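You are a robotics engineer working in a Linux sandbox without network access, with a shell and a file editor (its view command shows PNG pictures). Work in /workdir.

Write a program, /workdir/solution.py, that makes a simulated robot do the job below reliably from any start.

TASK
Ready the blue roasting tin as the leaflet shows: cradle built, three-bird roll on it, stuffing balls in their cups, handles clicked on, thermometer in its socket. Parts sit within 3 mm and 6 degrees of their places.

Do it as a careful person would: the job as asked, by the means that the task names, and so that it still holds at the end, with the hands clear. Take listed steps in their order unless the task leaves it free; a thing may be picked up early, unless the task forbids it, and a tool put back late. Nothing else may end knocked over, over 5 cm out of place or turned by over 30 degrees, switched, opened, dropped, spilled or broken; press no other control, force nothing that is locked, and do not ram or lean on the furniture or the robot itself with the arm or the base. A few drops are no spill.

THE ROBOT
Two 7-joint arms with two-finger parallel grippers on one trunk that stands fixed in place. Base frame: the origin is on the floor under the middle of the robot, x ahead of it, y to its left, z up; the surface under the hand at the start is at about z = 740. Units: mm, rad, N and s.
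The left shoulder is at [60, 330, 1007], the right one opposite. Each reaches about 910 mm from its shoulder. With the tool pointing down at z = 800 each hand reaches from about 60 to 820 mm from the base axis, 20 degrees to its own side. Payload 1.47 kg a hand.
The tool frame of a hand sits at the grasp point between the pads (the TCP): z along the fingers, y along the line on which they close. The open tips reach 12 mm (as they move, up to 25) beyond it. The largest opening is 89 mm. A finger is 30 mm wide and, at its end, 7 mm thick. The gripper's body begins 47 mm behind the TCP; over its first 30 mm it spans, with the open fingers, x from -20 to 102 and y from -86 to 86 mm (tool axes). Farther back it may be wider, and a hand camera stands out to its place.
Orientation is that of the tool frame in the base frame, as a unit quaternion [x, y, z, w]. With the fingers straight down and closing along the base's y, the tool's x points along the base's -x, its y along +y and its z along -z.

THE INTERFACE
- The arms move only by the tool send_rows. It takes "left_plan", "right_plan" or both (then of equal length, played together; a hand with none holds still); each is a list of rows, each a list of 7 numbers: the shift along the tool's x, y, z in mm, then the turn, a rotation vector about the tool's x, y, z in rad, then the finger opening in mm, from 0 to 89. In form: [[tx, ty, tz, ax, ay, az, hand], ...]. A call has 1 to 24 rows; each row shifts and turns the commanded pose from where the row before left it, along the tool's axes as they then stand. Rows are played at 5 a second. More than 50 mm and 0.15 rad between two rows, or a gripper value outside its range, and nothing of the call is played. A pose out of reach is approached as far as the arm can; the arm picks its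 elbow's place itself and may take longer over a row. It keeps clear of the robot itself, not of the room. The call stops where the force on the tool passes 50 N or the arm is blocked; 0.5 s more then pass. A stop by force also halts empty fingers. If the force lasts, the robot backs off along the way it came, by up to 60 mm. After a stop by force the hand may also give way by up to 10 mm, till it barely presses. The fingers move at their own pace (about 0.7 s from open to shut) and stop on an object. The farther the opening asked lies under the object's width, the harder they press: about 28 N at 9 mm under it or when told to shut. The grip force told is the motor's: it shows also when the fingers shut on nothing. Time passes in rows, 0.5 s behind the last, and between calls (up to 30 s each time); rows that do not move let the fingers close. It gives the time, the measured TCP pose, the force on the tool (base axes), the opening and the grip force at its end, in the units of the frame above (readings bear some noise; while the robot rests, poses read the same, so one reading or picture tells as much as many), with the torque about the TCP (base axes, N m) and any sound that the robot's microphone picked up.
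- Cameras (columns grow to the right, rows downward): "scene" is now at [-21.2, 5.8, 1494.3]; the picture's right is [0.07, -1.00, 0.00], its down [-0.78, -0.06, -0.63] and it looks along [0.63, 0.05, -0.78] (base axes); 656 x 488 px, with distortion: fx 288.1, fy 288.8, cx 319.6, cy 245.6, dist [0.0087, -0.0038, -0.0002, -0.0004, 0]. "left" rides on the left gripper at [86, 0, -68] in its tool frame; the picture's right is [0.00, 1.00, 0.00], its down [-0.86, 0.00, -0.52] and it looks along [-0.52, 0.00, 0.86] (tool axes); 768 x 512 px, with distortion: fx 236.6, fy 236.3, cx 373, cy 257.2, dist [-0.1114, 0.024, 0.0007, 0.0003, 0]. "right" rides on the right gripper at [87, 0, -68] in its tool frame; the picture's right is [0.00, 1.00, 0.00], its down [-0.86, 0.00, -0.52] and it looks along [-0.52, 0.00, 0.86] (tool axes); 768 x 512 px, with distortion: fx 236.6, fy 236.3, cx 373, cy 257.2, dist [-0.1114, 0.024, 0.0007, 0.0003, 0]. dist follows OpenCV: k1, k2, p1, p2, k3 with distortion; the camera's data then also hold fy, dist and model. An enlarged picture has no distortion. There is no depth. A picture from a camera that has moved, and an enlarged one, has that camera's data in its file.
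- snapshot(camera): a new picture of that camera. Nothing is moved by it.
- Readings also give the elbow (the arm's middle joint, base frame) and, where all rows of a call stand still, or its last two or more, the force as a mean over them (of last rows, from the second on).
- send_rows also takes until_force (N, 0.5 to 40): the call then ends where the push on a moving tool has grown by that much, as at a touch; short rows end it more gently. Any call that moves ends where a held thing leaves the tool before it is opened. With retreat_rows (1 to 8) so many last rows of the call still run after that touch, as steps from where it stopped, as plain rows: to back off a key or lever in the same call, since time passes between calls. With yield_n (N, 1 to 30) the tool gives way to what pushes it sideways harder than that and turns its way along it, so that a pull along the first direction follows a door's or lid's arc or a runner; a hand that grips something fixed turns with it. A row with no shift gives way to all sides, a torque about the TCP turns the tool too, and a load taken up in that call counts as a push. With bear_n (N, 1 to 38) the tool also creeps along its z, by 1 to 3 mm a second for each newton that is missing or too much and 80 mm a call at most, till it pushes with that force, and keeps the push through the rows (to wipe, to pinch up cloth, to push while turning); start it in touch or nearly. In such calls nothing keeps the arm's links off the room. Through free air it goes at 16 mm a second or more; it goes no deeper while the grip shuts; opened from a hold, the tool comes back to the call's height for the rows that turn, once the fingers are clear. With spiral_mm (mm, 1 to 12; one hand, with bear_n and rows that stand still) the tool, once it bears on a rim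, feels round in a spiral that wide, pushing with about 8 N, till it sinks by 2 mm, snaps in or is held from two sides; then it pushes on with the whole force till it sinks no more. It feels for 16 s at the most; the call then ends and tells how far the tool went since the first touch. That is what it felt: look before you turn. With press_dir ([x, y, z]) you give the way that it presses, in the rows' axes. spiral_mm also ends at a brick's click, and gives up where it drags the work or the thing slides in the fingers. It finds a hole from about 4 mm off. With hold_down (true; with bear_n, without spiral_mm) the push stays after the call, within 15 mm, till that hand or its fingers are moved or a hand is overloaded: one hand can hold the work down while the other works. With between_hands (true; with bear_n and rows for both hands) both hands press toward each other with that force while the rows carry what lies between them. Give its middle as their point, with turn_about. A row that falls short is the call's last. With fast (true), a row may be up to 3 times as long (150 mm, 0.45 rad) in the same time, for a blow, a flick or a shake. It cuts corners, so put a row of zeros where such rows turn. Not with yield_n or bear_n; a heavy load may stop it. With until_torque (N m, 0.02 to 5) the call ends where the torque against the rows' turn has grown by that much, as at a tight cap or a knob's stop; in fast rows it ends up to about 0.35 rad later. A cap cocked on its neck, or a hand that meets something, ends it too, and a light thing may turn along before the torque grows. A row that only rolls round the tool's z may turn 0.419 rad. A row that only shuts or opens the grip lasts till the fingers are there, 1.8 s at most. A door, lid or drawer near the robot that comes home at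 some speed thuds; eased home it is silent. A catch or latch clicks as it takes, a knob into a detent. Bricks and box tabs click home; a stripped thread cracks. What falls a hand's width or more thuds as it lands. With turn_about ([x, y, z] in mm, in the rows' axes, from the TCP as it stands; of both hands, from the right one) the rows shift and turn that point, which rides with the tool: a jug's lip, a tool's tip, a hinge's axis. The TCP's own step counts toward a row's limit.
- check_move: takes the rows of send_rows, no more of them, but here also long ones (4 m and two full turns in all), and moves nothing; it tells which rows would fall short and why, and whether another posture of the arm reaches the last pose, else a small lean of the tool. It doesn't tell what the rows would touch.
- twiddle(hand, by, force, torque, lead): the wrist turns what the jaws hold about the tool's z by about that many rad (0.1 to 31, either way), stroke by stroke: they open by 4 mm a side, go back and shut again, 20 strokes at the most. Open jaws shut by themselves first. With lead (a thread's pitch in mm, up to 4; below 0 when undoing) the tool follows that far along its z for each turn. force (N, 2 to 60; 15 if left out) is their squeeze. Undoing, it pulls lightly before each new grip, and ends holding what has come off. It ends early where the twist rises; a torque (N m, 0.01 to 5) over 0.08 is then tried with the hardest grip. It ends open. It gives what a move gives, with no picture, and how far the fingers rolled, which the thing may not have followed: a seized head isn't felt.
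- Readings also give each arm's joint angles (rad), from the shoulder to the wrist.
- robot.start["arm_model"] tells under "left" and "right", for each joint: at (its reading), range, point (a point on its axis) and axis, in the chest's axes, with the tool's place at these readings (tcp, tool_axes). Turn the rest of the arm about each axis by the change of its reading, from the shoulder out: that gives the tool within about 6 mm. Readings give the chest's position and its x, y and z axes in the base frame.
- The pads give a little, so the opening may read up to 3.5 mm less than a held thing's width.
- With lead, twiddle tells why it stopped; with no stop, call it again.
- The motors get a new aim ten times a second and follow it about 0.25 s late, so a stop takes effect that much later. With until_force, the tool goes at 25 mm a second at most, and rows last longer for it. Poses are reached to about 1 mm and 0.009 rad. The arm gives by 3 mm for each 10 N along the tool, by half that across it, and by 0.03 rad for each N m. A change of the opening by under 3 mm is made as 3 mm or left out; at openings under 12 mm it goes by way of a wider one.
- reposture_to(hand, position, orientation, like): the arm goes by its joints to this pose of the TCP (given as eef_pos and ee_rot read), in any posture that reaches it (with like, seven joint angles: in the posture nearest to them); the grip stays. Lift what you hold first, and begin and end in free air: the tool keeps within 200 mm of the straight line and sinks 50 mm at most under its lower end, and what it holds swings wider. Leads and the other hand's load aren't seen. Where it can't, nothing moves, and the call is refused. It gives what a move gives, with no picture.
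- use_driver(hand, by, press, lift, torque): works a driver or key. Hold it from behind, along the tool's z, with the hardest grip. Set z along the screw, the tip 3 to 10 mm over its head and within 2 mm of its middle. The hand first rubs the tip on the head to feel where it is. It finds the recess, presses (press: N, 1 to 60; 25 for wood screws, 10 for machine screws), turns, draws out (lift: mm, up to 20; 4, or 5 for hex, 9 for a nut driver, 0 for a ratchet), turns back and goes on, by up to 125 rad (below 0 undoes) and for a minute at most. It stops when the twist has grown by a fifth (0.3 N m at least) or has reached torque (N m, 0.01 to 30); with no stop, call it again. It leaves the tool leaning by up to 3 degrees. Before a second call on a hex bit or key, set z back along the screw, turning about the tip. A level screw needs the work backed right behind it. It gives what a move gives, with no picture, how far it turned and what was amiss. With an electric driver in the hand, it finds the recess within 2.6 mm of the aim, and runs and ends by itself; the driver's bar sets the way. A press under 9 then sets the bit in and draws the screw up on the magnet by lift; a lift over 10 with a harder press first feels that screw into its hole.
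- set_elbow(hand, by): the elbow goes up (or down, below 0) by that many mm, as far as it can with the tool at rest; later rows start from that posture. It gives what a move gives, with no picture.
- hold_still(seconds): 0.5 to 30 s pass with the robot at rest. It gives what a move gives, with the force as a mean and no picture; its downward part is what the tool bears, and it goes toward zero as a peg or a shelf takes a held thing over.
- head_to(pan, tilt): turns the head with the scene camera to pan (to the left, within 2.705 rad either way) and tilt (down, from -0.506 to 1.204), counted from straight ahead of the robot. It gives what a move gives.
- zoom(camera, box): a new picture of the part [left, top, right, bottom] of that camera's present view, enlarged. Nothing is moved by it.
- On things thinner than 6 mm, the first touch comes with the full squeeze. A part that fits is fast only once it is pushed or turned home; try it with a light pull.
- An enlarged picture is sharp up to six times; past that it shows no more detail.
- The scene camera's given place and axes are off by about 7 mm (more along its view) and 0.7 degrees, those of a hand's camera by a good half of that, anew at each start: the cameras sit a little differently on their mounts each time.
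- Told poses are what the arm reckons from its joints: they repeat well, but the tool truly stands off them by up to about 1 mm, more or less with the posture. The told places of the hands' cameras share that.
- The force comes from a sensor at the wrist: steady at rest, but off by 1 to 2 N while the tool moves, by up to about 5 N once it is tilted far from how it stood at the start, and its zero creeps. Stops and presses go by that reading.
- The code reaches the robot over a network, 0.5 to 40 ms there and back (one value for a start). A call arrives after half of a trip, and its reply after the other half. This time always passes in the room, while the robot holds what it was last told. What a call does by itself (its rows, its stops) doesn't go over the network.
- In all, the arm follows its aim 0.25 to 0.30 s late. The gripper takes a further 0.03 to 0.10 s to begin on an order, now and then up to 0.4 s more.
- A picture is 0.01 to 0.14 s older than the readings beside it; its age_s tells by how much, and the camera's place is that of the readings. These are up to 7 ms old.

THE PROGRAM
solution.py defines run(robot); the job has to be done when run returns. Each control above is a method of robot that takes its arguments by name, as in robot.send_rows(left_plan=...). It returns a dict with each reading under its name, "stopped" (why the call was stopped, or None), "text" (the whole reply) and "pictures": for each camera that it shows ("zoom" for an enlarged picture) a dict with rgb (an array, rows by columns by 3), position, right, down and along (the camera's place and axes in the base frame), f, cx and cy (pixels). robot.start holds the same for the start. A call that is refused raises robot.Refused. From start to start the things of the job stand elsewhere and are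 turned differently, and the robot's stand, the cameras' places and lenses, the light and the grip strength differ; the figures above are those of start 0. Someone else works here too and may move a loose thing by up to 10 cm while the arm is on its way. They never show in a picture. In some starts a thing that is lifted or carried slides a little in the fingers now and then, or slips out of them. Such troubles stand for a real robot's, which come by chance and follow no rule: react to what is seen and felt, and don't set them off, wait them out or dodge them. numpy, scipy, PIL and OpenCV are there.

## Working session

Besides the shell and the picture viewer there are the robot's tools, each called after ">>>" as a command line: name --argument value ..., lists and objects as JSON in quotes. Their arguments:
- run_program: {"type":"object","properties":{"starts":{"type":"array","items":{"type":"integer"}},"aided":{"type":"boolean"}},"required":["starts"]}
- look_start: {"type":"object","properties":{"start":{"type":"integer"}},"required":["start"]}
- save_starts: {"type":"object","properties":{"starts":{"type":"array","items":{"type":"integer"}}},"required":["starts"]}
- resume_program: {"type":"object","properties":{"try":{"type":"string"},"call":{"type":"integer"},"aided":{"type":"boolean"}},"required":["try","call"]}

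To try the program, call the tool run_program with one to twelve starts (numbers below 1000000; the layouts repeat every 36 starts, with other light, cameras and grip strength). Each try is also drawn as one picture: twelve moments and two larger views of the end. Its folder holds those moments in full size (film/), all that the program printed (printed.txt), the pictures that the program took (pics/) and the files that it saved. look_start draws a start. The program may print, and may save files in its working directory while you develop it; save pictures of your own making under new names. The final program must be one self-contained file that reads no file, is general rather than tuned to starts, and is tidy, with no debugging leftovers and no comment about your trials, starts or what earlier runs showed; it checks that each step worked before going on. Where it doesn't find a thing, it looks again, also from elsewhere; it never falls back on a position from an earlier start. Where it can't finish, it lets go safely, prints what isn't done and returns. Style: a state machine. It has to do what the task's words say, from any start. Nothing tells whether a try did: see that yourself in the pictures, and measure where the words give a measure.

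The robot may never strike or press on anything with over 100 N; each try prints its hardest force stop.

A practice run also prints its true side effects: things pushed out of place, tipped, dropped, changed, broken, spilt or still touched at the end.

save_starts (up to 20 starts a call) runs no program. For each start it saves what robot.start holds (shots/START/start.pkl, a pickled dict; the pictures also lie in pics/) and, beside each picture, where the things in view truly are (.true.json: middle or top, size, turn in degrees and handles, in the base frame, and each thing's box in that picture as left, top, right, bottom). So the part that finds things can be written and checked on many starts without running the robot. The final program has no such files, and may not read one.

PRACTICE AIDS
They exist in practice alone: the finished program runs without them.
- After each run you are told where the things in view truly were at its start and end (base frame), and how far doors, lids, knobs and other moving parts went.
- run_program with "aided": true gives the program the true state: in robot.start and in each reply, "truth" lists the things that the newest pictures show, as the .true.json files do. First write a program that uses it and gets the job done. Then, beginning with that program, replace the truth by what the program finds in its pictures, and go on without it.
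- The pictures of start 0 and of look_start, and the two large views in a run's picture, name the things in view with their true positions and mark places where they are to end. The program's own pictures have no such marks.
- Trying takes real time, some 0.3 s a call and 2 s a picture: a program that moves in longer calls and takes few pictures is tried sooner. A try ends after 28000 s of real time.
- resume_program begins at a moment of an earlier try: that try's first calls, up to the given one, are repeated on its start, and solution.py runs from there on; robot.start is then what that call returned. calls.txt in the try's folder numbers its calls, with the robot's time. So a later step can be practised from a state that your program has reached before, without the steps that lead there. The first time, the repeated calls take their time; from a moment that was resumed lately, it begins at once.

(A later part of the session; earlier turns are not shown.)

View /workdir/m1.png

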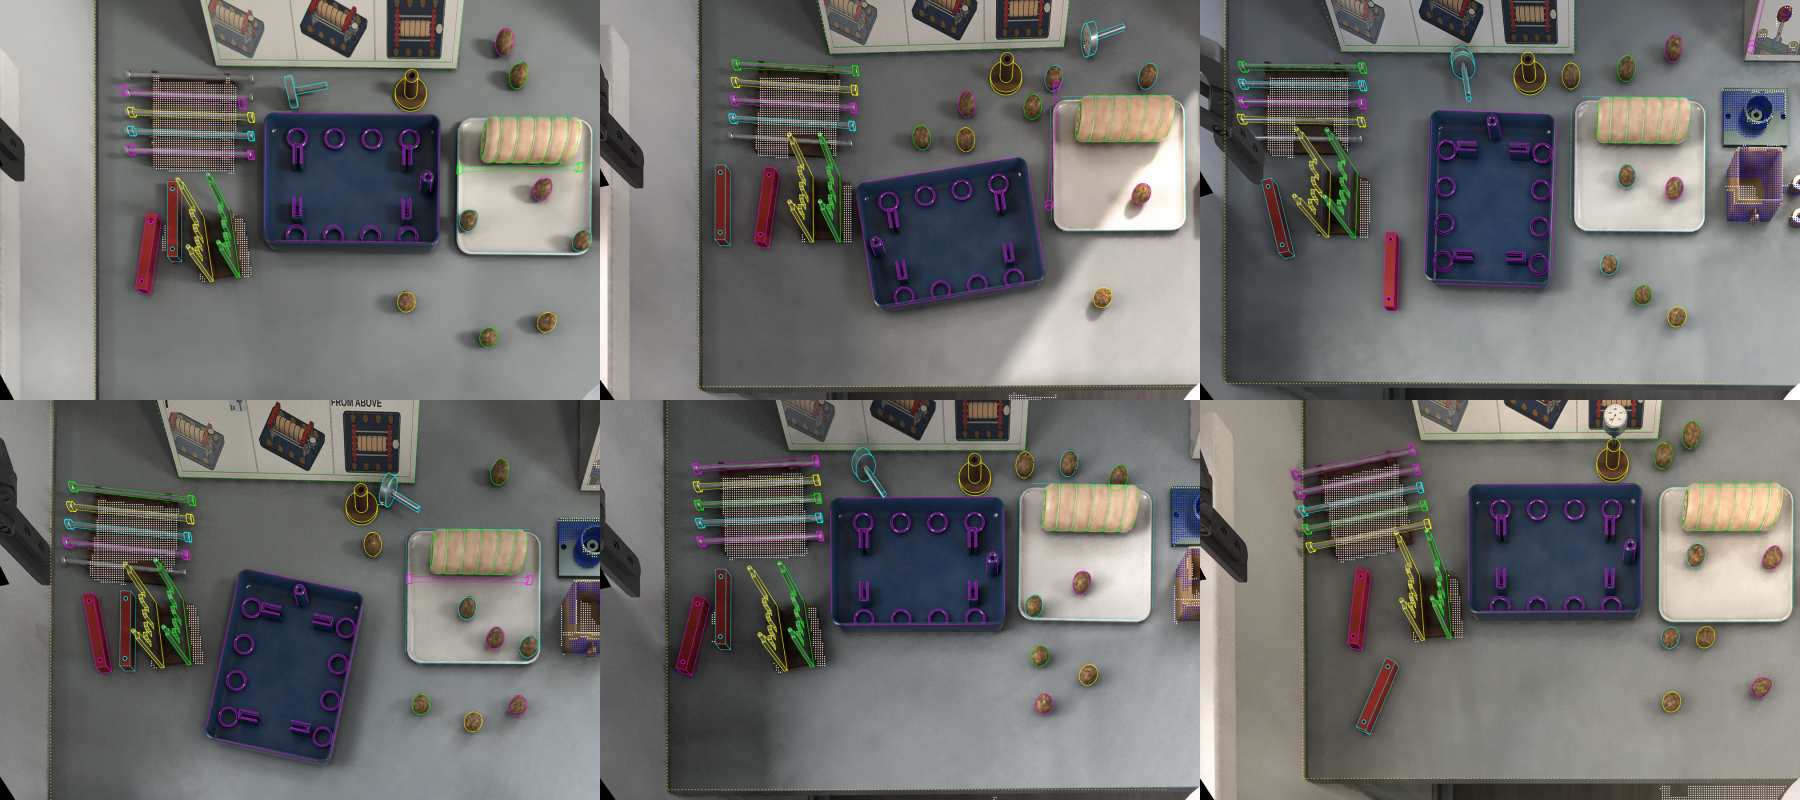

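```bash
cd /workdir && ls -la . src dev && wc -l src/*.py && cat build.py
```

```text
.:
total 3940
drwxr-xr-x  8 agent agent    4096 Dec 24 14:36 .
drwxr-xr-x 22 root  root     4096 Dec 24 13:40 ..
-rw-r--r--  1 agent agent     461 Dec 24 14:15 build.py
drwxr-xr-x  2 agent agent    4096 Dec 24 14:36 dev
-rw-r--r--  1 agent agent 1983024 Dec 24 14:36 m1.png
-rw-r--r--  1 agent agent 1967923 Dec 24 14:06 m2.png
-rw-r--r--  1 agent agent     666 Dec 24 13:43 mont.py
drwxr-xr-x  2 agent agent    4096 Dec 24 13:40 pics
drwxr-xr-x 18 agent agent    4096 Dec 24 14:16 runs
drwxr-xr-x 20 agent agent    4096 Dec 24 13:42 shots
-rw-r--r--  1 agent agent   32395 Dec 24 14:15 solution.py
drwxr-xr-x  2 agent agent    4096 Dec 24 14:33 src
drwxr-xr-x  3 agent agent    4096 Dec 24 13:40 start0

dev:
total 2932
drwxr-xr-x 2 agent agent   4096 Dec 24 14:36 .
drwxr-xr-x 8 agent agent   4096 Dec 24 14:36 ..
-rw-r--r-- 1 agent agent    474 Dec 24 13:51 cat.py
-rw-r--r-- 1 agent agent   1769 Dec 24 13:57 fit_frame.py
-rw-r--r-- 1 agent agent   1755 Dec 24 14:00 fit_rest.py
-rw-r--r-- 1 agent agent   3417 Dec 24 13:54 fit_tin.py
-rw-r--r-- 1 agent agent   2108 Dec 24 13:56 fit_tin2.py
-rw-r--r-- 1 agent agent    890 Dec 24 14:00 fit_tin3.py
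-rw-r--r-- 1 agent agent    256 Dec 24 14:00 mount13L.npy
-rw-r--r-- 1 agent agent    256 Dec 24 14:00 mount13R.npy
-rw-r--r-- 1 agent agent    256 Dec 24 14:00 mount2L.npy
-rw-r--r-- 1 agent agent    607 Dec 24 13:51 sheet.py
-rw-r--r-- 1 agent agent   1845 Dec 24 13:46 u.py
-rw-r--r-- 1 agent agent   2319 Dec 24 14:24 v.py
-rw-r--r-- 1 agent agent 220216 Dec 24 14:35 world0.pkl
-rw-r--r-- 1 agent agent 265912 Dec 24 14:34 world1.pkl
-rw-r--r-- 1 agent agent 393976 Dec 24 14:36 world10.pkl
-rw-r--r-- 1 agent agent 333136 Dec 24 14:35 world3.pkl
-rw-r--r-- 1 agent agent 283696 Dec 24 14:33 world4.pkl
-rw-r--r-- 1 agent agent 205408 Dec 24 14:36 world5.pkl
-rw-r--r-- 1 agent agent 296632 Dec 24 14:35 world6.pkl
-rw-r--r-- 1 agent agent 368248 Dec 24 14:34 world7.pkl
-rw-r--r-- 1 agent agent 222496 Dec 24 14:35 world8.pkl
-rw-r--r-- 1 agent agent 321376 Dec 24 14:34 world9.pkl
-rw-r--r-- 1 agent agent   5160 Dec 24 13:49 x_base.py
-rw-r--r-- 1 agent agent    384 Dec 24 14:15 x_survey.py

src:
total 100
drwxr-xr-x 2 agent agent  4096 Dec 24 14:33 .
drwxr-xr-x 8 agent agent  4096 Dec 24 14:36 ..
-rw-r--r-- 1 agent agent  1665 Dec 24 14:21 10_geom.py
-rw-r--r-- 1 agent agent   940 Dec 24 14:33 15_dev.py
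-rw-r--r-- 1 agent agent  6164 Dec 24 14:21 20_shape.py
-rw-r--r-- 1 agent agent  4370 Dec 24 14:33 25_parts.py
-rw-r--r-- 1 agent agent  4573 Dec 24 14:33 27_kinds.py
-rw-r--r-- 1 agent agent  9862 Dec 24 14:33 30_picture.py
-rw-r--r-- 1 agent agent 10517 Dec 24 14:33 35_find.py
-rw-r--r-- 1 agent agent  6245 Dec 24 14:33 40_arm.py
-rw-r--r-- 1 agent agent  5466 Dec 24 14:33 50_hand.py
-rw-r--r-- 1 agent agent  5678 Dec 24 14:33 60_world.py
-rw-r--r-- 1 agent agent  8265 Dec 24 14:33 70_plan.py
   77 src/10_geom.py
   12 src/15_dev.py
  128 src/20_shape.py
  100 src/25_parts.py
  102 src/27_kinds.py
  195 src/30_picture.py
  182 src/35_find.py
  136 src/40_arm.py
  114 src/50_hand.py
  120 src/60_world.py
  167 src/70_plan.py
 1333 total
import glob,sys
final='final' in sys.argv
extra=[a for a in sys.argv[1:] if a.endswith('.py')]
files=sorted(glob.glob('/workdir/src/*.py'))
text=''.join(open(f).read() for f in files)
if final: text=''.join(l for l in text.splitlines(True) if not l.rstrip().endswith('#dev')).rstrip()+'\n'
text+=''.join('\n\n'+open(f).read() for f in extra)
compile(text,'solution.py','exec')
open('/workdir/solution.py','w').write(text); print(len(text.splitlines()),'lines')
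```

```bash
cd /workdir && cat src/0*.py src/10_geom.py src/15_dev.py src/20_shape.py
```

```text
import itertools
from dataclasses import dataclass

import cv2
import numpy as np
from scipy.optimize import least_squares
from scipy.spatial import cKDTree
from scipy.spatial.transform import Rotation

# ---------------------------------------------------------------- rigid poses (4 x 4, mm)

X, Y, Z = np.eye(3)


def unit(v):
    v = np.asarray(v, float)
    return v / np.maximum(np.linalg.norm(v, axis=-1, keepdims=True), 1e-9)


def shift(x=0.0, y=0.0, z=0.0):
    T = np.eye(4)
    T[:3, 3] = x, y, z
    return T


def turn(axis, degrees):
    return twist([0, 0, 0, *(unit(axis) * degrees)])


def twist(v):
    """The pose with shift v[:3] and rotation vector v[3:] (degrees)."""
    T = shift(*v[:3])
    T[:3, :3] = cv2.Rodrigues(np.radians(np.asarray(v[3:], float)))[0]
    return T


def untwist(T):
    return np.r_[T[:3, 3], Rotation.from_matrix(T[:3, :3]).as_rotvec(degrees=True)]


def inverse(T):
    out = np.eye(4)
    out[:3, :3] = T[:3, :3].T
    out[:3, 3] = -T[:3, :3].T @ T[:3, 3]
    return out


def carry(T, points):
    return np.asarray(points, float) @ T[:3, :3].T + T[:3, 3]


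def flat(x, y, z, yaw):
    return shift(x, y, z) @ turn(Z, yaw)


def yaw_of(T):
    return np.degrees(np.arctan2(T[1, 0], T[0, 0]))


def wrap(degrees, period=360.0):
    return (degrees + period / 2) % period - period / 2


def apart(A, B):
    """Distance (mm) and angle (degrees) between two poses."""
    v = untwist(inverse(A) @ B)
    return np.linalg.norm(v[:3]), np.linalg.norm(v[3:])


def axes_pose(origin, x, z):
    z = unit(z)
    x = unit(x - z * (z @ x))
    T = shift(*origin)
    T[:3, :3] = np.c_[x, np.cross(z, x), z]
    return T


import pickle, time, json  #dev
_LOG = []; _FITS = []; _CALLS = [0, 0]  #dev
def log(*a):  #dev
    if not _LOG: _LOG.append(open("log.txt", "w") if "OFFLINE" not in globals() else None); np.set_printoptions(precision=2, suppress=True, linewidth=200)  #dev
    print(*[round(float(v), 2) if isinstance(v, (float, np.floating)) else v for v in a], file=_LOG[0], flush=True)  #dev
def log_reply(h, r):  #dev
    _CALLS[0] += hasattr(h, 'aim')  #dev
    extra = [l for l in r["text"].split("\n") if not l.startswith(("left_", "right_", "t:", "chest", "head pan"))]  #dev
    e = untwist(inverse(h.aim) @ h.pose) if hasattr(h, "aim") else 0  #dev
    log("   ", h.name[0], "t", r["t"], h.pose[:3, 3], "e", e, "F", h.force, "M", h.torque, "gap", h.gap, h.squeeze, "q", h.joints, r["stopped"] or "", " | ".join(extra)[:300])  #dev
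def pv(T):  #dev
    return "(%.1f %.1f %.1f yaw %.1f z %.3f %.3f %.3f)" % (*T[:3, 3], yaw_of(T), *T[:3, 2])  #dev
# ---------------------------------------------------------------- shapes

class Shape:
    """A part in its own frame: points on its edges, the convex solids that can hide them, and points on its skin."""

    PLANES = 14

    def __init__(self, spacing=3.0, mesh=5.0):
        self.spacing, self.mesh = spacing, mesh
        self.skin = np.zeros((0, 3))
        self.points = np.zeros((0, 3))
        self.tangents = np.zeros((0, 3))
        self.rounds = np.zeros((0, 7))
        self.solids = np.zeros((0, self.PLANES, 4))

    def _steps(self, length):
        n = max(1, int(round(length / self.spacing + 0.013)))
        return (np.arange(n)[:, None] + 0.5) / n

    def line(self, corners, T=np.eye(4), closed=False):
        corners = carry(T, corners)
        ends = np.roll(corners, -1, axis=0)
        for a, b in list(zip(corners, ends))[:None if closed else -1]:
            points = a + self._steps(np.linalg.norm(b - a)) * (b - a)
            self.points = np.r_[self.points, points]
            self.tangents = np.r_[self.tangents, np.tile(unit(b - a), (len(points), 1))]
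        return self

    def circle(self, radius, z, T=np.eye(4), first=0.0, sweep=360.0):
        a = np.radians(first + sweep * self._steps(max(np.radians(sweep) * radius, sweep / 36 * self.spacing)))
        self.points = np.r_[self.points, carry(T, np.c_[radius * np.cos(a), radius * np.sin(a), a * 0 + z])]
        self.tangents = np.r_[self.tangents, np.c_[-np.sin(a), np.cos(a), a * 0] @ T[:3, :3].T]
        return self

    def prism(self, outline, z0, z1, T=np.eye(4)):
        """A solid over a convex, anticlockwise outline."""
        outline = np.asarray(outline, float)
        self._cover(outline, z0, z1, T)
        side = unit(np.roll(outline, -1, axis=0) - outline)
        normals = np.r_[np.c_[side[:, 1], -side[:, 0], side[:, 0] * 0], [Z, -Z]]
        offsets = np.r_[(normals[:-2, :2] * outline).sum(1), z1, -z0]
        normals = normals @ T[:3, :3].T
        planes = np.c_[normals, offsets + normals @ T[:3, 3]]
        self.solids = np.r_[self.solids, planes[np.arange(self.PLANES) % len(planes)][None]]
        return self

    def _cover(self, outline, z0, z1, T):
        def spread(a, b):
            return np.linspace(a, b, int(np.linalg.norm(np.subtract(b, a)) / self.mesh) + 2)

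        rim = np.concatenate([spread(a, b)[:-1] for a, b in zip(outline, np.roll(outline, -1, axis=0))])
        grid = np.stack(np.meshgrid(*map(spread, outline.min(0), outline.max(0))), -1)[1:-1, 1:-1].reshape(-1, 2)
        inner = grid[[cv2.pointPolygonTest(outline.astype(np.float32), tuple(p), False) > 0 for p in grid]]
        layers = [(rim, z) for z in spread(z0, z1)] + [(inner, z0), (inner, z1)]
        self.skin = np.concatenate([self.skin] + [carry(T, np.c_[xy, np.full(len(xy), z)]) for xy, z in layers])

    def box(self, low, high, T=np.eye(4), edges=False):
        (x0, y0, z0), (x1, y1, z1) = np.minimum(low, high), np.maximum(low, high)
        outline = [(x0, y0), (x1, y0), (x1, y1), (x0, y1)]
        if edges:
            self.extrusion(outline, z0, z1, T)
        return self.prism(outline, z0, z1, T)

    def extrusion(self, outline, z0, z1, T=np.eye(4)):
        for z in (z0, z1):
            self.line([(x, y, z) for x, y in outline], T, closed=True)
        for x, y in outline:
            self.line([(x, y, z0), (x, y, z1)], T)
        return self

    def cylinder(self, radius, z0, z1, T=np.eye(4), rims=(0, 1)):
        for k in rims:
            self.circle(radius, (z0, z1)[k], T)
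        middles = carry(T, np.array([0, 0, z0]) + self._steps(z1 - z0) * [0, 0, z1 - z0])
        self.rounds = np.r_[self.rounds, np.c_[middles, np.tile([*T[:3, 2], radius], (len(middles), 1))]]
        a = np.radians(np.arange(12) * 30)
        return self.prism(np.c_[np.cos(a), np.sin(a)] * radius, z0, z1, T)

    def solids_at(self, T):
        normals = self.solids[..., :3] @ T[:3, :3].T
        return np.concatenate([normals, (self.solids[..., 3] + normals @ T[:3, 3])[..., None]], -1)

    def add(self, other, T=np.eye(4)):
        self.skin = np.r_[self.skin, carry(T, other.skin)]
        self.points = np.r_[self.points, carry(T, other.points)]
        self.tangents = np.r_[self.tangents, other.tangents @ T[:3, :3].T]
        r = other.rounds
        self.rounds = np.r_[self.rounds, np.c_[carry(T, r[:, :3]), r[:, 3:6] @ T[:3, :3].T, r[:, 6]]]
        self.solids = np.r_[self.solids, other.solids_at(T)]
        return self

    def edges(self, eye):
        """Edge points and tangents, with the outlines of the round parts as seen from eye."""
        middles, axes, radii = self.rounds[:, :3], self.rounds[:, 3:6], self.rounds[:, 6:]
        sight = eye - middles
        sight -= axes * (sight * axes).sum(1, keepdims=True)
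        sine = np.minimum(radii / np.maximum(np.linalg.norm(sight, axis=1, keepdims=True), 1e-6), 1)
        near = middles + radii * sine * unit(sight)
        side = radii * np.sqrt(1 - sine ** 2) * np.cross(axes, unit(sight))
        return np.r_[self.points, near + side, near - side], np.r_[self.tangents, axes, axes]


class Sphere(Shape):
    def __init__(self, radius):
        super().__init__()
        self.radius = radius
        for z in (0.3, 0.65, 0.95):
            self.cylinder(radius * np.sqrt(1.05 - z * z), -z * radius, z * radius, rims=())
        self.skin = unit(self.skin) * radius

    def edges(self, eye):
        sine = self.radius / np.linalg.norm(eye)
        rim = Shape(2.0).circle(self.radius * np.sqrt(1 - sine ** 2), self.radius * sine,
                                axes_pose((0, 0, 0), np.cross(eye, (0.1, 1, 0)), eye))
        return rim.points, rim.tangents


def hidden(points, eye, solids, margin=-0.2):
    """Which points lie behind (or in) one of the solids, grown by margin."""
    out = np.zeros(len(points), bool)
    for planes in solids:
        room = planes[:, 3] + margin - points @ planes[:, :3].T
        rate = (eye - points) @ planes[:, :3].T
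        t = room / np.where(np.abs(rate) < 1e-9, 1e-9, rate)
        out |= np.where(rate < -1e-9, t, 0).max(1).clip(0) < np.where(rate >= -1e-9, t, 1).min(1).clip(None, 1)
    return out

cat: 'src/0*.py': No such file or directory
```

```bash
cd /workdir && cat src/25_parts.py src/27_kinds.py
```

```text
# ---------------------------------------------------------------- the kit, measured in mm

TABLE = 740.0
ALONG_X = axes_pose((0, 0, 0), Y, X)
HALF_TURNS = [np.eye(4), turn(Z, 180)]
CUPS = [(x, y) for x in (-99, -33, 33, 99) for y in (-85.7, 85.7)]
NOTCHES = [(0, 28.6), (21, 39.1), (-21, 39.1), (41.8, 45.2), (-41.8, 45.2)]
SLOT_X, SOCKET_X, TIN_FLOOR = 95.0, 129.3, 3.0


def tin_shape():
    """Origin on the table under the middle, x toward the thermometer's socket."""
    s = Shape(3.0)
    for k in (1, -1):
        s.line([(-130, k * 110, 28.85), (130, k * 110, 28.85)]).line([(k * 150, -90, 28.85), (k * 150, 90, 28.85)])
        s.box((-147, k * 107, 0), (147, k * 110, 28.6)).box((k * 147, -107, 0), (k * 150, 107, 28.6))
    for x, y in CUPS:
        s.circle(17.55, 9, shift(x, y)).circle(14.6, 9, shift(x, y))
    s.skin = np.r_[s.skin, s.points]
    for x, k in itertools.product((SLOT_X, -SLOT_X), (1, -1)):
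        at = shift(x) @ np.diag([1.0, k, 1.0, 1.0])
        s.line([(-3.35, 58.25, 22.8), (3.35, 58.25, 22.8)], at)
        for j in (1, -1):
            s.box((x + j * 3.35, k * 29.85, 3), (x + j * 7.75, k * 62.5, 19.8))
            s.box((x + j * 5.4, k * 29.85, 3), (x + j * 7.75, k * 62.5, 22.8))
            s.line([(j * 5.4, 58.25, 22.8), (j * 5.4, 29.85, 22.8), (j * 7.75, 29.85, 22.8), (j * 7.75, 62.5, 22.8),
                    (0, 62.5, 22.8)], at)
            s.line([(j * 3.35, 58.25, 19.8), (j * 3.35, 29.85, 19.8)], at)
    s.cylinder(9.6, 3, 34.2, shift(SOCKET_X), rims=())
    return s.circle(8.5, 36, shift(SOCKET_X)).circle(4.3, 34.2, shift(SOCKET_X))


def frame_shape():
    """Origin in the middle of the lower edge, x across the plate."""
    s = Shape(2.0)
    half = [(57.8, 0), (57.8, 75.2), (47.85, 75.2), (46.05, 38.7), (37.5, 38.7), (37.5, 44.1), (34.75, 48.3),
            (28.15, 48.3), (25.4, 44.1), (25.4, 32.6), (16.6, 32.6), (16.6, 38.05), (13.85, 42.25), (7.2, 42.25),
            (4.45, 38.05), (4.45, 22.1)]
    s.extrusion(half + [(-y, z) for y, z in half[::-1]], -3, 3, ALONG_X).box((-3, -57.8, 0), (3, 57.8, 22.1))
    for k in (1, -1):
        for y0, y1, z in ((4.45, 57.8, 32.6), (25.4, 57.8, 38.7), (4.45, 16.6, 38.05), (25.4, 37.5, 44.1),
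                          (7.2, 13.85, 42.25), (28.15, 34.75, 48.3), (47.85, 57.8, 75.2)):
            s.box((-3, k * y0, 22), (3, k * y1, z))
        s.cylinder(3, 75.2, 86, shift(0, k * 53), rims=(1,))
    return s


def rod_shape():
    s = Shape(3.0).cylinder(3.5, -100.5, 100.5, ALONG_X, rims=())
    s.spacing = 1.0
    return s.cylinder(6, 100.5, 108.5, ALONG_X).cylinder(6, -108.5, -100.5, ALONG_X)


def handle_shape():
    s = Shape(3.0).box((-66, -9, -7.5), (66, 9, 7.5), edges=True)
    s.spacing = 1.0
    for x, z in itertools.product((53, -53), (7.5, -7.5)):
        s.circle(3.3, z, shift(x))
    return s


def thermometer_shape():
    """Origin in the middle of the head, the stem along -z."""
    return Shape(2.0).cylinder(19.5, -6.5, 6.5).cylinder(4, -63, -6.5, rims=(0,))


def stand_shape():
    return Shape(2.0).cylinder(28, 0, 5).cylinder(11, 5, 33).circle(4.4, 32)


def roll_shape():
    s = Shape(3.0).cylinder(28.4, -66, 66, ALONG_X, rims=()).cylinder(25.5, -73, 73, ALONG_X, rims=())
    s.rounds = s.rounds[s.rounds[:, 6] > 28]
    for x in (-55, -27.5, 0, 27.5, 55):
        s.circle(28.3, x, ALONG_X)
    return s.cylinder(22.3, -77.5, -73, ALONG_X, rims=(0,)).cylinder(22.3, 73, 77.5, ALONG_X, rims=(1,))


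def tray_shape():
    s = Shape(4.0)
    for k in (1, -1):
        s.line([(-100, k * 119, 11), (100, k * 119, 11)]).line([(k * 119, -100, 11), (k * 119, 100, 11)])
    s.skin = np.r_[s.points, s.points * [0.96, 0.96, 0.8]]
    return s


def leaflet_shape():
    """Origin in the middle of the lower edge; the board leans back toward +x."""
    board = Shape(5.0, 12.0).box((0, -210, 0), (1, 210, 305), turn(Y, 17.5), edges=True)
    return board.line([(0, -200, 9), (0, 200, 9)], turn(Y, 17.5))


def room_shape():
    """Origin on the table's near left corner; its skin is the side wall with the window sill, and the back wall."""
    s = Shape(6.0).line([(0, -900, 0), (0, 0, 0), (807, 0, 0), (807, -200, 0)])
    s.skin = (Shape(mesh=16.0).prism([(-400, 0), (807, 0), (807, 0.1)], 0, 640).box((-400, -68, 225), (807, 0, 255))
              .prism([(807, 0), (807, -1000), (807.1, 0)], 0, 400)).skin
    return s


def fingertips(gap):
    """How far the fingertips reach beyond the tool's origin at an opening."""
    return np.sqrt(55 ** 2 - (gap / 2 - 9) ** 2) - 30


@dataclass(eq=False)
class Kind:
    """A sort of thing.

    rests: the ways it lies on a floor at z = 0, under the sign by which it is then first noticed.
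    period: the turn on the floor after which it looks the same. proof: the least support that counts as seen.
    twins: moves that leave it the same. grips: poses of the tool in its frame. rough_grips only serve to shift it."""

    name: str
    shape: Shape
    rests: dict
    period: float
    colour: str = ""
    proof: float = 0.4
    count: int = 1
    width: float = 0.0
    opening: float = 0.0
    pinch: float = 10.0
    twins: list = ()
    grips: list = ()
    rough_grips: list = ()
    spin_axis: int = None
    sidestep: tuple = (0, 45, 0)


@dataclass(eq=False)
class Thing:
    kind: Kind
    pose: np.ndarray

    @property
    def skin(self):
        return carry(self.pose, self.kind.shape.skin)

    @property
    def solids(self):
        return self.kind.shape.solids_at(self.pose)


def grips(width, depth, pitches=(0,), rolls=(0,), offsets=(0,), at=np.eye(4)):
    """Tool poses from above that close along y, the fingertips depth beyond the point at."""
    return [at @ turn(X, 180) @ turn(Y, pitch) @ turn(X, roll) @ shift(offset, 0, depth - fingertips(width))
            for pitch, roll, offset in itertools.product(pitches, rolls, offsets)]


def spins(axis, angles, flips=(np.eye(4),)):
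    return [turn(axis, angle) @ flip for angle in angles for flip in flips]


ROOM = Kind("table", room_shape(), {}, 360)
LEAFLET = Kind("leaflet", leaflet_shape(), {}, 360)
TIN = Kind("tin", tin_shape(), {"blue": [np.eye(4)]}, 180, "blue", 0.3)
TRAY = Kind("tray", tray_shape(), {"white": [np.eye(4)]}, 90, "white")
STAND = Kind("stand", stand_shape(), {"brown": [np.eye(4)]}, 0, "brown", 0.5)
FRAME = Kind("frame", frame_shape(), {"rack": [shift(0, 0, 8)]}, 180, proof=0.36, count=2,
             width=6, opening=20, twins=HALF_TURNS, grips=grips(6, 0, (0, 12, -12), at=flat(0, 0, 19, 90)))
FRAME_PAIR = Kind("two frames", Shape().add(FRAME.shape, shift(24)).add(FRAME.shape, shift(-24)), FRAME.rests, 180)
ROD = Kind("rod", rod_shape(), {"rack": [shift(0, 0, 19.5)], "lines": [shift(0, 0, 6)]}, 180, proof=0.28, count=5,
           width=7, opening=16, twins=spins(X, range(-30, 31, 5), HALF_TURNS), grips=grips(7, 4, (0, 10, -10)),
           spin_axis=0)
ROLL = Kind("roll", roll_shape(), {"meat": [shift(0, 0, 28.3)]}, 180, "meat", 0.3,
            width=57, opening=72, pinch=3, twins=spins(X, range(-20, 21, 5), HALF_TURNS),
            grips=grips(57, 8, (0, 10, -10, 20, -20)), spin_axis=0)
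BALL = Kind("ball", Sphere(15.5), {"crust": [shift(0, 0, 15.3)]}, 0, "crust", 0.45, count=8,
            width=31, opening=42, pinch=2, twins=spins(Z, range(0, 360, 15)),
            grips=grips(31, 5, (0, 5, 10, 15, 22, 30, -10), (0, 10, -10, 20, -20), (0, 5, -5)), sidestep=(-70, 0, 0))
HANDLE = Kind("handle", handle_shape(), {"red": [shift(0, 0, 7.5)]}, 180, "red", count=2,
              width=18, opening=28, twins=HALF_TURNS, grips=grips(18, 0, (0, 10, -10, 20, -20)),
              rough_grips=grips(18, 0, (0, 20, -20), (10, -10, 15, -15, 20, -20)))
THERMOMETER = Kind("thermometer", thermometer_shape(),
                   {"corners": [shift(0, 0, 19.4) @ turn(Y, 90), shift(0, 0, 20.5) @ turn(Y, 74.7)]}, 360, proof=0.28,
                   width=39, opening=50, twins=spins(Z, range(0, 360, 10)),
                   grips=grips(39, 9, (0,)) + grips(39, 9, (-15, -22, -30, -38, -45), offsets=(7,)),
                   rough_grips=grips(39, 9, (-60, -75, -90, -105, -120)), spin_axis=2)


@dataclass(eq=False)
class Place:
    """Where a part belongs in the tin's frame. It goes in from entry mm above; part is what sits there."""

    kind: Kind
    pose: np.ndarray
    entry: float
    part: Thing = None


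def leaflet_steps():
    """The places of all parts, in the leaflet's order. Places in one list may be filled in any order."""
    rods = [Place(ROD, shift(0, y, z), 12) for y, z in NOTCHES]
    return [[Place(FRAME, shift(x, 0, TIN_FLOOR), 20) for x in (SLOT_X, -SLOT_X)],
            rods[:1], rods[1:3], rods[3:],
            [Place(ROLL, shift(0, 0, 63), 3)],
            [Place(BALL, shift(x, y, TIN_FLOOR + 15.3), 3) for x, y in CUPS],
            [Place(HANDLE, shift(x, 0, TIN_FLOOR + 75.2 + 7.5), 12) for x in (SLOT_X, -SLOT_X)],
            [Place(THERMOMETER, shift(SOCKET_X, 0, TIN_FLOOR + 63), 33)]]
```

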